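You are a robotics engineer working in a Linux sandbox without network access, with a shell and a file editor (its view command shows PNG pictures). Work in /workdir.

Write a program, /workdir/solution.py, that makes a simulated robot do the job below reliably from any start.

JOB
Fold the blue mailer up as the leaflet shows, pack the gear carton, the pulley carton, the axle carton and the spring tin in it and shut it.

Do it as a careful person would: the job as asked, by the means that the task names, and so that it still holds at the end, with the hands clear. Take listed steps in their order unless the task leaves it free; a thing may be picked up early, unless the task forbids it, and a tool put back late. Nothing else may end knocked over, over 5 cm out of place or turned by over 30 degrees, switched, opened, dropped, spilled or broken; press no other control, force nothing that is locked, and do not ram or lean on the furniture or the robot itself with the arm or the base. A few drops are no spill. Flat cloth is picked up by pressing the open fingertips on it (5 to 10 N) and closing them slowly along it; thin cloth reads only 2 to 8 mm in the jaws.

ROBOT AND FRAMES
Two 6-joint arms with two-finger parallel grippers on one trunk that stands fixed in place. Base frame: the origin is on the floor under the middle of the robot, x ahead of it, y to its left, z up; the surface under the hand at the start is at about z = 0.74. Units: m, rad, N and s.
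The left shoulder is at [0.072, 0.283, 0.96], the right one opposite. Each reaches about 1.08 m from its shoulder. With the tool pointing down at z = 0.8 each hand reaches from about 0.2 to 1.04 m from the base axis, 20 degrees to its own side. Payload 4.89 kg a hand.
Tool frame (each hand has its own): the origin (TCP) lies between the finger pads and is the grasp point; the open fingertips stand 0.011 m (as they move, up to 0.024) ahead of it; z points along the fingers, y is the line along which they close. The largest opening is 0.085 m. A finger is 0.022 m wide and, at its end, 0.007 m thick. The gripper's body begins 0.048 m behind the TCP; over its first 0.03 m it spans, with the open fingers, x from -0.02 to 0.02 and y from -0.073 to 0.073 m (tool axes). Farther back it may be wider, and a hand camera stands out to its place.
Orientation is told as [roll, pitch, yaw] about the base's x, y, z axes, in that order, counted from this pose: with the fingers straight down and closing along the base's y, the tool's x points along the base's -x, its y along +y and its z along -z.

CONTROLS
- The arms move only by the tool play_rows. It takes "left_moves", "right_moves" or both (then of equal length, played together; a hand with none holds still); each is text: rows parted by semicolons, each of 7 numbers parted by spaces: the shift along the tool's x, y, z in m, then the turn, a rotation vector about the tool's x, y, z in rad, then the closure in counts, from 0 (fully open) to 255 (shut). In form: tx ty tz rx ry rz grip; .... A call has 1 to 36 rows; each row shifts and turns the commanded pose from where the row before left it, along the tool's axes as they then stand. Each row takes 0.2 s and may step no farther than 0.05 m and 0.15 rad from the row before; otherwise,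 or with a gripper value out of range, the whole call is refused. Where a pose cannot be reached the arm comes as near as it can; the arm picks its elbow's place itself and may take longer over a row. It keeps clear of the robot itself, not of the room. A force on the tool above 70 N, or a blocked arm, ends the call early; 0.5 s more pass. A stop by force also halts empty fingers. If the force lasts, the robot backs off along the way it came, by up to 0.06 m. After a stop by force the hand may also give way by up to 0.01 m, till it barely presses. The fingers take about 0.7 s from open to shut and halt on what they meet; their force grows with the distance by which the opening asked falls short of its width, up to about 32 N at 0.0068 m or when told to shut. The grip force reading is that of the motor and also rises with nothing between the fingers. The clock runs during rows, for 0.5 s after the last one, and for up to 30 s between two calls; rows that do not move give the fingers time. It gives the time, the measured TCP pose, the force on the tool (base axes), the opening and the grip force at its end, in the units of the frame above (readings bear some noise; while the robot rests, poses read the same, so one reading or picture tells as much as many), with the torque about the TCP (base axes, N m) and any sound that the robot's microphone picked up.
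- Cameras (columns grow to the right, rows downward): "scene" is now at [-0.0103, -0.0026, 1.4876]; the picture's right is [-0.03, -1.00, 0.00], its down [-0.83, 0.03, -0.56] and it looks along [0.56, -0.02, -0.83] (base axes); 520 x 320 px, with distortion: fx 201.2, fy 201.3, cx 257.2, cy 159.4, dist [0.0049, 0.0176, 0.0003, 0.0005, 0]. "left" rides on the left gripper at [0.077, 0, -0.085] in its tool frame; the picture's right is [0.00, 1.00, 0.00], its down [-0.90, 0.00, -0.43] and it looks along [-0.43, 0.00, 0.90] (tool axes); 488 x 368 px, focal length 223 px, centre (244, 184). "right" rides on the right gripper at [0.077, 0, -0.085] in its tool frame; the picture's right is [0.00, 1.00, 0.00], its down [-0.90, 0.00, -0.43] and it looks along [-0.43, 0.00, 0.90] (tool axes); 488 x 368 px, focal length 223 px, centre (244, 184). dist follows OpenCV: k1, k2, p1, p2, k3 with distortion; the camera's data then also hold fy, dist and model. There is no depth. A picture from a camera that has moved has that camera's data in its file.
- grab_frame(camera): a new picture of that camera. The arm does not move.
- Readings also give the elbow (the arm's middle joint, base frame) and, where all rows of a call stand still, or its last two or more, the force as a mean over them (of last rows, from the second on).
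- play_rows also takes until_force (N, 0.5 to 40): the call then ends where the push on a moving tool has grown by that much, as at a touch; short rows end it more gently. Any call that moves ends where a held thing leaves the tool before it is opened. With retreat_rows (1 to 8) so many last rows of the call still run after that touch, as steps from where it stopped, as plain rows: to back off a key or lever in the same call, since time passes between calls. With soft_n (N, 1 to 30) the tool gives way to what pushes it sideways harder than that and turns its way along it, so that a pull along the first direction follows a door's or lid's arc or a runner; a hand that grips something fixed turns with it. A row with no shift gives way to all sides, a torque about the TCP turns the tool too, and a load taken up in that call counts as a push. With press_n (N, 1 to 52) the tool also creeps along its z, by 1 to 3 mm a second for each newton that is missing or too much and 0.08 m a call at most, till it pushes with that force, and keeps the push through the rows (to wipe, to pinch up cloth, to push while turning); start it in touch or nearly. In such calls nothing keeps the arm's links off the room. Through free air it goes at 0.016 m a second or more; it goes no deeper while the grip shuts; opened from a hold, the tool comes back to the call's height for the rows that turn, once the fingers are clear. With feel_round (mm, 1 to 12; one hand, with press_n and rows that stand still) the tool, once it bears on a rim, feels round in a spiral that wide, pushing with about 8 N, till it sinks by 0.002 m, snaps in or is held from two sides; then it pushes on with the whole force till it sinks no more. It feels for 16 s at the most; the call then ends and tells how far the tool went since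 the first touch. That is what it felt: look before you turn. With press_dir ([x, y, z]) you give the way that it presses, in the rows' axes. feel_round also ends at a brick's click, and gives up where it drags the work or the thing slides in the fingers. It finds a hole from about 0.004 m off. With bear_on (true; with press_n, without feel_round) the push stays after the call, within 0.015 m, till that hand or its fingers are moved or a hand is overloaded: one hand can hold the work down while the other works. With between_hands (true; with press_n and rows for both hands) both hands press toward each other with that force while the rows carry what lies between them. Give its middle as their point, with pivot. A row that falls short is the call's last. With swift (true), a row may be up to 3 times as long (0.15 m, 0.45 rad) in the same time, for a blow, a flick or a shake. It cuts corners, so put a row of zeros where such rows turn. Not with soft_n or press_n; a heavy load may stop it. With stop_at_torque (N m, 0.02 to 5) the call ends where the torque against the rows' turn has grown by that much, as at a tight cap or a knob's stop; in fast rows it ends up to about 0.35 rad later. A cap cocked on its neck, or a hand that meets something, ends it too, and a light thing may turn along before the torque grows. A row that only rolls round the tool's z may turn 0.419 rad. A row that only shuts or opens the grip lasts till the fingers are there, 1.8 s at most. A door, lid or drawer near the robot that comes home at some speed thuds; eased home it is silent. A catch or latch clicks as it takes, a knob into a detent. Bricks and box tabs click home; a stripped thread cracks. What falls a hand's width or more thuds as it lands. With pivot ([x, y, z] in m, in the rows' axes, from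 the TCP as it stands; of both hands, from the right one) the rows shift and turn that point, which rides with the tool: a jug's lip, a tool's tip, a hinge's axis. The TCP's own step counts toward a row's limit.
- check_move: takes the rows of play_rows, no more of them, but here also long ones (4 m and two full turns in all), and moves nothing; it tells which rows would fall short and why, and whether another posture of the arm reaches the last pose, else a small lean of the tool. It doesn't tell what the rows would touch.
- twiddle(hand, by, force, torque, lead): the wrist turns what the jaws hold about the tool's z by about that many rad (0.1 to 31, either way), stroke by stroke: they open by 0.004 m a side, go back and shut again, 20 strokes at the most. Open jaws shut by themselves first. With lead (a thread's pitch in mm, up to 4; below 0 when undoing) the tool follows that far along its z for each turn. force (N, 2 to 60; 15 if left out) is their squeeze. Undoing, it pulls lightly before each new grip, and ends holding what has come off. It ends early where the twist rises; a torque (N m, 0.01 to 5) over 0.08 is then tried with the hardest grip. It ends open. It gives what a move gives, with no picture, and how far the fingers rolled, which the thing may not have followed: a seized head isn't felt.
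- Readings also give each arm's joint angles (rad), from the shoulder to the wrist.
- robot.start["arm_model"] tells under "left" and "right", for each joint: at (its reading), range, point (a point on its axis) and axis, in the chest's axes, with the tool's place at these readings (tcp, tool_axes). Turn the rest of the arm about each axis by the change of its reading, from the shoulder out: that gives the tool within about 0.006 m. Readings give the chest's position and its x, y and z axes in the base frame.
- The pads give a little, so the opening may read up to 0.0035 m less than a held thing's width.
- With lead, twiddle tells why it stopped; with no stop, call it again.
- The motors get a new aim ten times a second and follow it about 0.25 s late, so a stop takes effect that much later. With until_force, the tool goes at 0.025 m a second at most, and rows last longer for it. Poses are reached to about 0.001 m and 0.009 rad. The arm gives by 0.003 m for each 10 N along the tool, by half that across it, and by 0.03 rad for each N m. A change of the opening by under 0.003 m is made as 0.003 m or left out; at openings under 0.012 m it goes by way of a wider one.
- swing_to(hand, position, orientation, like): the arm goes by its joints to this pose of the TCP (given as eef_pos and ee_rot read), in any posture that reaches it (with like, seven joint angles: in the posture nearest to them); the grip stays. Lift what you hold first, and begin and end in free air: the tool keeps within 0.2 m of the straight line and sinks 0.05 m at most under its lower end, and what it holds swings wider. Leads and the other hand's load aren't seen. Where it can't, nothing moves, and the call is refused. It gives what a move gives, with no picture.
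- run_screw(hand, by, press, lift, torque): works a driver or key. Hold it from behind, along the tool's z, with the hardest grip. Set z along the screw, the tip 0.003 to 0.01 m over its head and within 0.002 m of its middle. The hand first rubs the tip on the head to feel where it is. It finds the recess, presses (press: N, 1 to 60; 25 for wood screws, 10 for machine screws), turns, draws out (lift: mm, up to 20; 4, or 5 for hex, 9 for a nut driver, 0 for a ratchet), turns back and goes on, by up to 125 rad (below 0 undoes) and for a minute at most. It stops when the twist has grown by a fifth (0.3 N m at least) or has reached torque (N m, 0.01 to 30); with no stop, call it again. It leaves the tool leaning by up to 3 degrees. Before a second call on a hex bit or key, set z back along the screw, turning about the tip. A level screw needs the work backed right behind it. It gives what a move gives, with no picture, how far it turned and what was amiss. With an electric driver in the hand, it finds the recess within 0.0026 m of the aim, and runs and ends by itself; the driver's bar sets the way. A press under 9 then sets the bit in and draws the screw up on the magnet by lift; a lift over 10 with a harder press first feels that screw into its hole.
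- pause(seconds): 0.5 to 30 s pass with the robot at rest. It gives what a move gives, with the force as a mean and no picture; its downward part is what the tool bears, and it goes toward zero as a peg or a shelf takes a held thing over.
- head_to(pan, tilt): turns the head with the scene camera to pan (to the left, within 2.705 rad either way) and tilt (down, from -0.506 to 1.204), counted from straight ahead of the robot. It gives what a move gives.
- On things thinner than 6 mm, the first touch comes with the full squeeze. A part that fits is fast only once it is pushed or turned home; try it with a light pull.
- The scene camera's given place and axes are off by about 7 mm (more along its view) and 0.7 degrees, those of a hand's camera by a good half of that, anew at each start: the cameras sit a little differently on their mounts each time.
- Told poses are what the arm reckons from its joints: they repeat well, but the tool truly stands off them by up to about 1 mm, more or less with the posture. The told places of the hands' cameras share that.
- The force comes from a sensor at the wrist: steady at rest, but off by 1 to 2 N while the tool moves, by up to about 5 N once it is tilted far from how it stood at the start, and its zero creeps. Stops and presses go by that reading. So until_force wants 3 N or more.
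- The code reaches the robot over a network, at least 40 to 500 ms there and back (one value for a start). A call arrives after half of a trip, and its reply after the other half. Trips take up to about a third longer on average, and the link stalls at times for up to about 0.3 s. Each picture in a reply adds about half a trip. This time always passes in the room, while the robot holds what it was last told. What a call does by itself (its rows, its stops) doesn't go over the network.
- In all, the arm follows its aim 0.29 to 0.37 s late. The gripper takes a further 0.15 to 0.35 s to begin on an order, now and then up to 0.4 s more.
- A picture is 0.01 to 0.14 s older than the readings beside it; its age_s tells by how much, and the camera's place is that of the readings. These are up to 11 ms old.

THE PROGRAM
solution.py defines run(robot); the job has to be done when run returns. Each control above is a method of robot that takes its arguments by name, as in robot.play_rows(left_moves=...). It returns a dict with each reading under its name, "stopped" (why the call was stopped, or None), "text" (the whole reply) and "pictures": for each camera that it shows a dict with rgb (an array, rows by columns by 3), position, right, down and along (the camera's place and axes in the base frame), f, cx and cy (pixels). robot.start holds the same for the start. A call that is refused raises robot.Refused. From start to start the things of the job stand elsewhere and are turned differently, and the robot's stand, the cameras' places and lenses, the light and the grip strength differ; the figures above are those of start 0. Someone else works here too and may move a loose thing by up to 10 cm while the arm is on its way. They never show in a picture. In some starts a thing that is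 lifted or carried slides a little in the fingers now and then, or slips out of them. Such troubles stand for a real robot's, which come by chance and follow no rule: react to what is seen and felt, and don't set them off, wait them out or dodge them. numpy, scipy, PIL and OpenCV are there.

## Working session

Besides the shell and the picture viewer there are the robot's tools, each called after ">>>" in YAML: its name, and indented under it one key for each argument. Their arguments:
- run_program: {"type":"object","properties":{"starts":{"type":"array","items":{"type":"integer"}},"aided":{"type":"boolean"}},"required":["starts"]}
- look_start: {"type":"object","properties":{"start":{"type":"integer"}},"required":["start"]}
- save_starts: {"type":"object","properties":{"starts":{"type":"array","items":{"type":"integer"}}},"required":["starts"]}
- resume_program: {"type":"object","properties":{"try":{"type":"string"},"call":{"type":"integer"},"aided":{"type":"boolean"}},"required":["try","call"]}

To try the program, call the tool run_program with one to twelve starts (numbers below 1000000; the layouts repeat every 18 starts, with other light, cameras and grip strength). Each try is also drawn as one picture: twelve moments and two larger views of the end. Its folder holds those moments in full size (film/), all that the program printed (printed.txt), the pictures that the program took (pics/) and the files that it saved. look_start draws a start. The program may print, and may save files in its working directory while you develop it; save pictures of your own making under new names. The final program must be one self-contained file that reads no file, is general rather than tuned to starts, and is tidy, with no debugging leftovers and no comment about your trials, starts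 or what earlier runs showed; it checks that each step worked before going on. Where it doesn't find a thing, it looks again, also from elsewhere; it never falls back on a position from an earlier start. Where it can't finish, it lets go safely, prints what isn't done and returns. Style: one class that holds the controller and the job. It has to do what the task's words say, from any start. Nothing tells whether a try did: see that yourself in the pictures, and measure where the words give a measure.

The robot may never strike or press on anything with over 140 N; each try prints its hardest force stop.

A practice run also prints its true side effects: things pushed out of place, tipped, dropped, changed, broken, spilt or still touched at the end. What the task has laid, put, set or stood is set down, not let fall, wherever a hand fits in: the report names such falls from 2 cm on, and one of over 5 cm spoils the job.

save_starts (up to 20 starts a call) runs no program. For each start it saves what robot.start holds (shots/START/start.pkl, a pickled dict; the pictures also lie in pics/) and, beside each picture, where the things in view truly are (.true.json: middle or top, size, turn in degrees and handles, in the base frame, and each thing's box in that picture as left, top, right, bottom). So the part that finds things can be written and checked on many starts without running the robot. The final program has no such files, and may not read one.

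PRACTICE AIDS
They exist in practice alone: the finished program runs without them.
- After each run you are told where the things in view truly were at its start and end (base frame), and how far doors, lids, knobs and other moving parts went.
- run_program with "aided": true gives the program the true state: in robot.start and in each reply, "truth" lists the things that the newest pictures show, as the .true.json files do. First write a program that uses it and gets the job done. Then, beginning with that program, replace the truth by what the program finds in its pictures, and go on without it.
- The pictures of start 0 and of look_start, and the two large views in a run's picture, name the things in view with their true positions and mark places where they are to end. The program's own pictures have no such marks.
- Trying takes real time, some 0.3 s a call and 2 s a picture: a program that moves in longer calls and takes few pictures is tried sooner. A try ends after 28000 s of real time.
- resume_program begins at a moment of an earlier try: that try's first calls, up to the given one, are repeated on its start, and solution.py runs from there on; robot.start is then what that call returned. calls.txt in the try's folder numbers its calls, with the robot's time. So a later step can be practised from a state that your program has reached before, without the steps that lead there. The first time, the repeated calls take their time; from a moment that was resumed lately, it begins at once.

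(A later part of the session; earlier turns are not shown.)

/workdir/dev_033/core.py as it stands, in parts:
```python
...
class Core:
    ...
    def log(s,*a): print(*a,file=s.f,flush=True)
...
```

```bash
cd /workdir
for s in 23 25 28; do tail -9 runs/034_start$s/log.txt | head -6| cut -c1-110; done; python3 - <<'E'
import glob,re
R={}
for f in glob.glob('/workdir/runs/034_start*/log.txt'):
    for l in open(f):
        if l.startswith('CM'): k=tuple(map(int,l.split()[1:4])); R[k]=[]
        m=re.match(r'   (\w+): .*fall short: row (\d) \(row \d: (.*?); short by ([\d.]+)',l)
        if m: R[k].append('%s:%s%s%.0f'%(m[1],m[2],'B' if 'body' in m[3] else 'J',1000*float(m[4])))
for k in sorted(R,key=lambda k:(k[1],k[2],k[0])): print(k,*R[k])
E
grep -h '!' runs/034_start19/log.txt | head -1; grep -B1 -A1 '!' runs/034_start19/log.txt | grep '#' | cut -c1-70;  grep -B1 -A1 '!' runs/034_start2[06]/log.txt | grep '#' | cut -c1-100
```

```text
#28* l -139.0 -0.5 5.3 e 1.0 -0.5 0.0 F -0.1 0.2 1.3 w85 o 1 0 -0
#29* r 139.6 0.8 5.3 e -0.4 0.8 0.0 F 1.0 -0.2 0.8 w85 o 0 1 0
#30 l -139.6 -0.6 105.3 e -0.5 -0.2 -0.2 F -0.2 1.0 -0.8 w85 o 1 -0 0
#31 r 139.5 0.9 5.1 e -0.5 0.9 2.7 F -0.6 -1.4 5.4 w86 o 0 1 -1
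#32 r 139.0 1.4 4.7 e -1.0 1.3 2.3 F 1.1 2.6 5.9 w86 o -0 1 -1
#32 l -145.7 -10.6 105.5 e 0.0 0.0 0.2 F -0.2 0.9 -0.7 w85 o 1 3 6
#28* l -140.0 0.3 5.2 e -0.0 0.3 0.0 F 1.4 0.1 1.1 w85 o -1 -0 1
#29* r 139.6 0.3 5.4 e -0.5 0.3 0.0 F -1.0 -0.2 2.0 w85 o 1 0 0
#30 l -140.2 0.2 105.1 e -0.2 -0.1 -0.2 F 0.9 0.4 -0.3 w85 o -1 -1 1
#31 r 139.5 0.4 4.9 e -0.6 0.4 2.5 F -2.1 -1.3 8.5 w86 o 1 0 -0
#32 r 138.8 1.1 4.5 e -1.2 1.1 2.1 F -2.1 0.7 8.2 w86 o 1 0 -0
#32 l -158.8 -20.2 105.2 e 0.1 0.1 0.1 F 0.8 0.5 -0.5 w85 o -2 1 8
#31 r 139.0 -0.0 5.4 e -1.0 -0.0 2.6 F -2.1 -1.2 5.3 w86 o -1 -1 6
#32 r 139.5 1.3 5.0 e -0.5 1.2 2.2 F -2.1 2.7 4.6 w86 o -1 -2 5
#32 l -140.1 -0.8 4.8 e 0.0 -0.8 2.6 F -0.6 -2.1 4.9 w86 o -2 3 5
LOOK #34 slid ('scene', 'right') {} @-2 8 1 y-64 t0
#35 l -140.6 -1.1 102.6 e -0.7 -0.3 -2.0 F 0.3 -1.2 -1.0 w85 o -2 1 5
   ! stopped in row 3 (right hand): the held thing left the tool; the commanded pose is now the
(330, -450, -115) front:2B96 frontpress:2B62 fearR:2B125 bearR:2B75
(360, -450, -115) front:2B74 frontpress:2B33 fearR:2B52 bearR:2B64 holdR:2B114
(390, -450, -115) front:2B34 bearR:2B37 holdR:2B11
(430, -450, -115)
(330, -450, -90)
(360, -450, -90) frontpress:2B75
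(390, -450, -90) front:2B101 frontpress:2B58 fearL:2J98
(430, -450, -90) front:2B69 frontpress:2B6 fearL:2J59
(330, -450, -60)
(360, -450, -60)
(390, -450, -60)
(430, -450, -60) front:2B96 frontpress:2B37 holdL:2J77
(330, -200, -115) holdR:2B94
(360, -200, -115) holdR:2B78
(390, -200, -115) bearR:2B148 holdR:2B50
(430, -200, -115) bearR:2B120
(330, -200, -90) front:2B10 bearR:2B117 holdR:2B53
(360, -200, -90) fearR:2B41 bearR:2B97 holdR:2B25
(390, -200, -90) bearR:2B47
(430, -200, -90)
(330, -200, -60) front:2B61 sideH:2B6
(360, -200, -60) front:2B31
(390, -200, -60)
(430, -200, -60) close:2J31
(330, -50, -115) bearR:2B111
(360, -50, -115) bearR:2B81
(390, -50, -115)
(430, -50, -115)
(330, -50, -90) front:2B10 bearR:2B73
(360, -50, -90)
(390, -50, -90)
(430, -50, -90)
(330, -50, -60) front:2B61 sideH:2B150
(360, -50, -60) front:2B5 wingL:2B84 sideH:2B127
(390, -50, -60) wingL:2B81 sideH:2B89
(430, -50, -60) wingL:2B34
   ! left hand out of reach, approached as far as the arm can: row 6 (row 6: the arm would meet
LOOK #5  ('scene', 'left', 'right') {} @380 -501 1 y-98 t0
#6 l 439.5 -258.3 301.1 e 0.0 0.0 0.0 F 0.3 0.5 0.5 w0 o 0 0 0
LOOK #7  ('left',) {} @380 -501 1 y-98 t0
#8 l 439.5 -258.1 301.1 e 0.0 0.0 0.0 F 0.1 0.9 0.5 w0 o 0 0 -0
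LOOK #9  ('left',) {} @380 -501 1 y-98 t0
#10 l 439.6 -258.4 299.7 e 0.0 0.0 0.0 F 0.1 0.7 0.7 w0 o 0 0 0
LOOK #11  ('left',) {} @380 -501 1 y-98 t0
#12 l 439.6 -258.3 299.8 e 0.0 0.0 0.0 F 0.0 0.8 0.6 w0 o 0 -0 0
LOOK #13  ('left',) {} @380 -501 1 y-98 t0
#14 l 438.9 -257.9 430.5 e 0.0 0.0 0.0 F 0.2 0.6 0.1 w0 o -0 0 0
runs/034_start20/log.txt-#31 r 138.9 -0.2 4.9 e -1.1 -0.2 2.0 F -0.5 -0.2 6.6 w86 o 0 -0 7
runs/034_start20/log.txt-#32 r 136.5 4.7 4.8 e 0.0 0.0 0.0 F -0.7 1.9 8.1 w86 o -2 -3 7
runs/034_start26/log.txt-#27 l -139.5 0.7 15.4 e 0.0 0.0 0.0 F -0.1 -1.5 1.2 w85 o -0 1 -0
runs/034_start26/log.txt-#30 l -139.5 1.5 5.2 e 0.0 0.8 2.6 F 0.2 -1.2 7.6 w86 o 0 1 0
runs/034_start26/log.txt-#31 r 139.4 -1.4 52.3 e 0.0 0.0 0.0 F 0.3 1.1 -0.3 w85 o 0 -1 7
runs/034_start26/log.txt-#32 r 107.0 38.2 52.3 e 0.0 0.0 0.0 F 0.4 1.2 0.1 w85 o -1 -3 9
```

```bash
cd /workdir && ls && wc -l dev/*.py && cat dev/core.py
```

```text
__pycache__
dev
dev_033
l2.sh
last.sh
pics
runs
shots
show.py
solution.py
start0
tmp
  130 dev/core.py
   21 dev/e1.py
   50 dev/e10.py
   28 dev/e2.py
   15 dev/e3.py
    7 dev/e4.py
   16 dev/e5.py
    7 dev/e6.py
    8 dev/e7.py
   15 dev/e8.py
   16 dev/e9.py
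   71 dev/geo.py
  170 dev/steps.py
   86 dev/steps_old.py
  640 total
import time, json
import numpy as np, cv2
from scipy.spatial.transform import Rotation as Rot
np.set_printoptions(precision=4,suppress=True,linewidth=200)
R0=np.diag([-1.,1,-1]); D=np.pi/180
def rpy(R): return Rot.from_matrix(R@R0).as_euler('xyz')
def rv(v): return Rot.from_rotvec(v).as_matrix()
def lg(R): return Rot.from_matrix(R).as_rotvec()
def Rx(a): return rv([a*D,0,0])
def Ry(a): return rv([0,a*D,0])
def Rz(a): return rv([0,0,a*D])
V=lambda *a: np.array(a,float)
class Core:
    def __init__(s,robot):
        s.robot=robot; s.r=robot.start; s.cmd={}; s.g={}; s.f=open('log.txt','w'); s.truth={}; s.n=0; s.t0=time.time()
        for h in ('left','right'): s.cmd[h]=s.meas(h); s.g[h]=int(np.clip(round(255*(1-s.r[h+'_gripper_width']/0.0853)),0,255))
        s.take(robot.start)
    def log(s,*a): print(*a,file=s.f,flush=True)
    def meas(s,h): return V(*s.r[h+'_eef_pos']),Rot.from_euler('xyz',s.r[h+'_ee_rot']).as_matrix()@R0
    def take(s,r):
        if 'left_eef_pos' in r: s.r=r
        t=r.get('truth')
        if t:
            for x in (t['things'] if isinstance(t,dict) else t): s.truth[x['name']]=x
        return r
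    def play(s,paths,**kw):
        n=max(len(p) for p in paths.values())
        for i in range(0,n,36):
            a={}; start=dict(s.cmd)
            for h,P in paths.items():
                P=list(P)+[P[-1]]*(n-len(P)); p,R=s.cmd[h]; rows=[]
                for q,Q,g in P[i:i+36]:
                    rows.append(' '.join('%.6f'%x for x in np.r_[R.T@(q-p),lg(R.T@Q)])+' %d'%g); p,R=q,Q
                a[h+'_moves']=';'.join(rows); s.cmd[h]=(p,R); s.g[h]=g
            r=s.take(s.robot.play_rows(**a,**kw)); s.n+=1
            odd={k:v for k,v in r.items() if not k.startswith(('left_','right_','left joints','right joints','chest','head')) and k not in ('stopped','text','time','truth','pictures')}
            odd=[l for l in r['text'].split('\n') if not l.startswith(('left_still','right_still','time','left_e','left_w','left_m','left_g','left_j','right_e','right_w','right_m','right_g','right_j','chest','head','left joints','right joints'))]
            odd=[l for l in odd if 'changed by as much' not in l and 'stops so far' not in l]
            if odd: s.log('   !',*[o[:90] for o in odd])
            for l in r['text'].split('\n'):
                if 'click' in l or 'sound' in l: s.log('   SOUND',l[:150])
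            if r['stopped'] or 'reach' in r['text']:
                import re
                m=re.search(r'row (\d+)',r['stopped'] or '')
                for h in paths:
                    if m and 'lies on the row' in r['stopped']:
                        P=[start[h]]+list(paths[h])[i:]; k=min(int(m.group(1)),len(P)-1); (p,R,*_),(q,Q,*_)=P[k-1],P[k]
                        mp,mR=s.meas(h); d=q-p
                        u=np.clip((mp-p)@d/(d@d),-3,1) if d@d>1e-10 else 1
                        s.cmd[h]=(p+u*d,R@rv(lg(R.T@Q)*np.clip(u,0,1)))
                    else: s.cmd[h]=s.meas(h)
                break
        return r
    def line(s,a,b,step=0.04,turn=0.14,n=1):
        (p,R,g),(q,Q,k)=a,b; w=lg(R.T@Q)
        n=max(n,int(np.ceil(np.linalg.norm(q-p)/step)),int(np.ceil(np.linalg.norm(w)/turn)))
        return [(p+(q-p)*i/n,R@rv(w*i/n),k) for i in range(1,n+1)]
    def cur(s,h): return (*s.cmd[h],s.g[h])
    def go(s,h,p=None,R=None,g=None,step=0.04,n=1,**kw):
        c=s.cur(h)
        return s.play({h:s.line(c,(c[0] if p is None else p,c[1] if R is None else R,c[2] if g is None else g),step,n=n)},**kw)
    # mailer frame helpers (mm)
    def setM(s,x,y,yaw,z=0.74): s.Mp=V(x,y,z); s.MR=Rz(yaw)
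    def M(s,p): return s.Mp+s.MR@V(*p)/1000
    def toM(s,p): return s.MR.T@(V(*p)-s.Mp)*1000
    def P(s,pt,R,w=0,off=(0,0,0)):
        """pose with fingertip point (tool offset off from the middle of the tips) at pt"""
        Rb=s.MR@R
        return (s.M(pt)-Rb@(V(*off)+V(0,0,ext(w)))/1000,Rb,counts(w))
    def tip(s,h,off=(0,0,0)):
        p,R=s.meas(h); return s.toM(p+R@(V(*off)+V(0,0,ext(1000*s.r[h+'_gripper_width'])))/1000)
    def F(s,h): return s.MR.T@V(*s.r[h+'_wrist_force'])
    def path(s,h,poses,step=0.04,turn=0.14,n=1):
        out=[];c=s.cur(h)
        for q in poses: out+=s.line(c,q,step,turn,n); c=q
        return out
    def mv(s,h,*poses,step=0.04,turn=0.14,n=1,**kw):
        r=s.play({h:s.path(h,poses,step,turn,n)},**kw); s.rep(h); return r
    def mv2(s,L,R,step=0.04,turn=0.14,n=1,**kw):
        out={'left':[],'right':[]}; a,b=s.cur('left'),s.cur('right')
        for l,r in zip(L,R):
            k=max(len(s.line(a,l,step,turn,n)),len(s.line(b,r,step,turn,n)))
            out['left']+=s.line(a,l,step,turn,k); out['right']+=s.line(b,r,step,turn,k); a,b=l,r
        r=s.play(out,**kw); s.rep('left'); s.rep('right'); return r
    def rep(s,h):
        p,R=s.meas(h);q,Q=s.cmd[h]
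        extra=[l for l in s.r['text'].split('\n') if not l.startswith(('time','left_','right_','chest','head','left joints','right joints','stopped'))]
        f=lambda v,k=1: ' '.join('%.*f'%(k,x) for x in v)
        s.log('#%d%s'%(s.n,'*' if s.r['stopped'] else ''),h[0],f(s.tip(h)),'e',f(s.MR.T@(p-q)*1000),'F',f(s.F(h)),'w%.0f'%(1000*s.r[h+'_gripper_width']),'o',f(s.F('left' if h=='right' else 'right'),0))
    def look(s,*cams,tag=""):
        if not hasattr(s,"Mp"): s.setM(0,0,0)
        out={}
        for c in cams:
            r=s.take(s.robot.grab_frame(camera=c)); s.n+=1; s.pic=r['pictures'][c]
            for x in r.get('truth') or []:
                if x['name'].startswith('blue mailer ') and 'now' in x: out[''.join(w[0] for w in x['name'].split()[2:])+('F' if x['name'].endswith('tuck flap') else '')]=x['now']
        m=s.truth.get('blue mailer')
        s.log('LOOK #%d'%s.n,tag,cams,{k:v for k,v in out.items() if abs(v)>2.5},m and '@%.0f %.0f %.0f y%.0f t%.0f'%(*s.toM(m['centre']),m['yaw'],m['tilt']))
        return out
    def down(s,h,f=4,d=0.025):
        return s.mv(h,(s.cmd[h][0]-V(0,0,d),s.cmd[h][1],s.g[h]),step=0.003,until_force=f)
    def shift(s,h,d,**kw):
        return s.mv(h,(s.cmd[h][0]+s.MR@V(*d)/1000,s.cmd[h][1],s.g[h]),**kw)
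    def bear(s,h,f=20):
        d=s.cmd[h][1].T@V(0,0,-1)
        r=s.mv(h,s.cur(h),n=4,press_n=f,press_dir=[float(x) for x in d],bear_on=True); s.cmd[h]=s.meas(h); return r
    def press(s,h,poses,f,d,**kw):
        d=s.cmd[h][1].T@s.MR@V(*d); d/=np.linalg.norm(d)
        r=s.mv(h,*poses,press_n=f,press_dir=[float(x) for x in d],**kw); return r
    def edge(s,h,d,f=6,first=5,n=10):
        d=V(*d); f0=s.F(h)@d
        s.shift(h,d*first+V(0,0,-0.5),step=0.002)
        for i in range(n):
            x=f0-s.F(h)@d
            if x>f-0.7: return True
            s.shift(h,d*(1.8 if x<2.5 else max((f-x)/3,0.7)))
        return False
    def free(s,h,d=25):
        s.cmd[h]=s.meas(h); z=s.cmd[h][0][2]+d/1000
        for i in range(2):
            if z-s.cmd[h][0][2]>0.005: s.shift(h,(0,0,1000*(z-s.cmd[h][0][2]))); s.cmd[h]=s.meas(h)
    def hold(s,h,x,y,R,w=0,f=40,z=20):
        s.mv(h,s.P((x,y,max(z,s.tip(h)[2])),R,w),s.P((x,y,z),R,w)); s.down(h); s.bear(h,f)
    def trueM(s):
        m=s.truth['blue mailer']; s.setM(m['centre'][0],m['centre'][1],m['yaw'])
def ext(w): return np.interp(w,[0,18,31,45,58,72,85.3],[24.5,24.6,23.8,22.2,19.9,16,11.2])
def counts(w): return int(round(np.interp(w,[0,2.7,8,12.6,18,31.3,45.1,58.5,72.2,85.3],[255,245,230,215,200,160,120,80,40,0])))
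def ori(az,lx=0,ly=0):
    """camera side toward azimuth az; wrist leans lx toward +x, then ly toward +y (mailer frame, degrees)"""
    return Rx(-ly)@Ry(lx)@Rz(az+180)@R0
```

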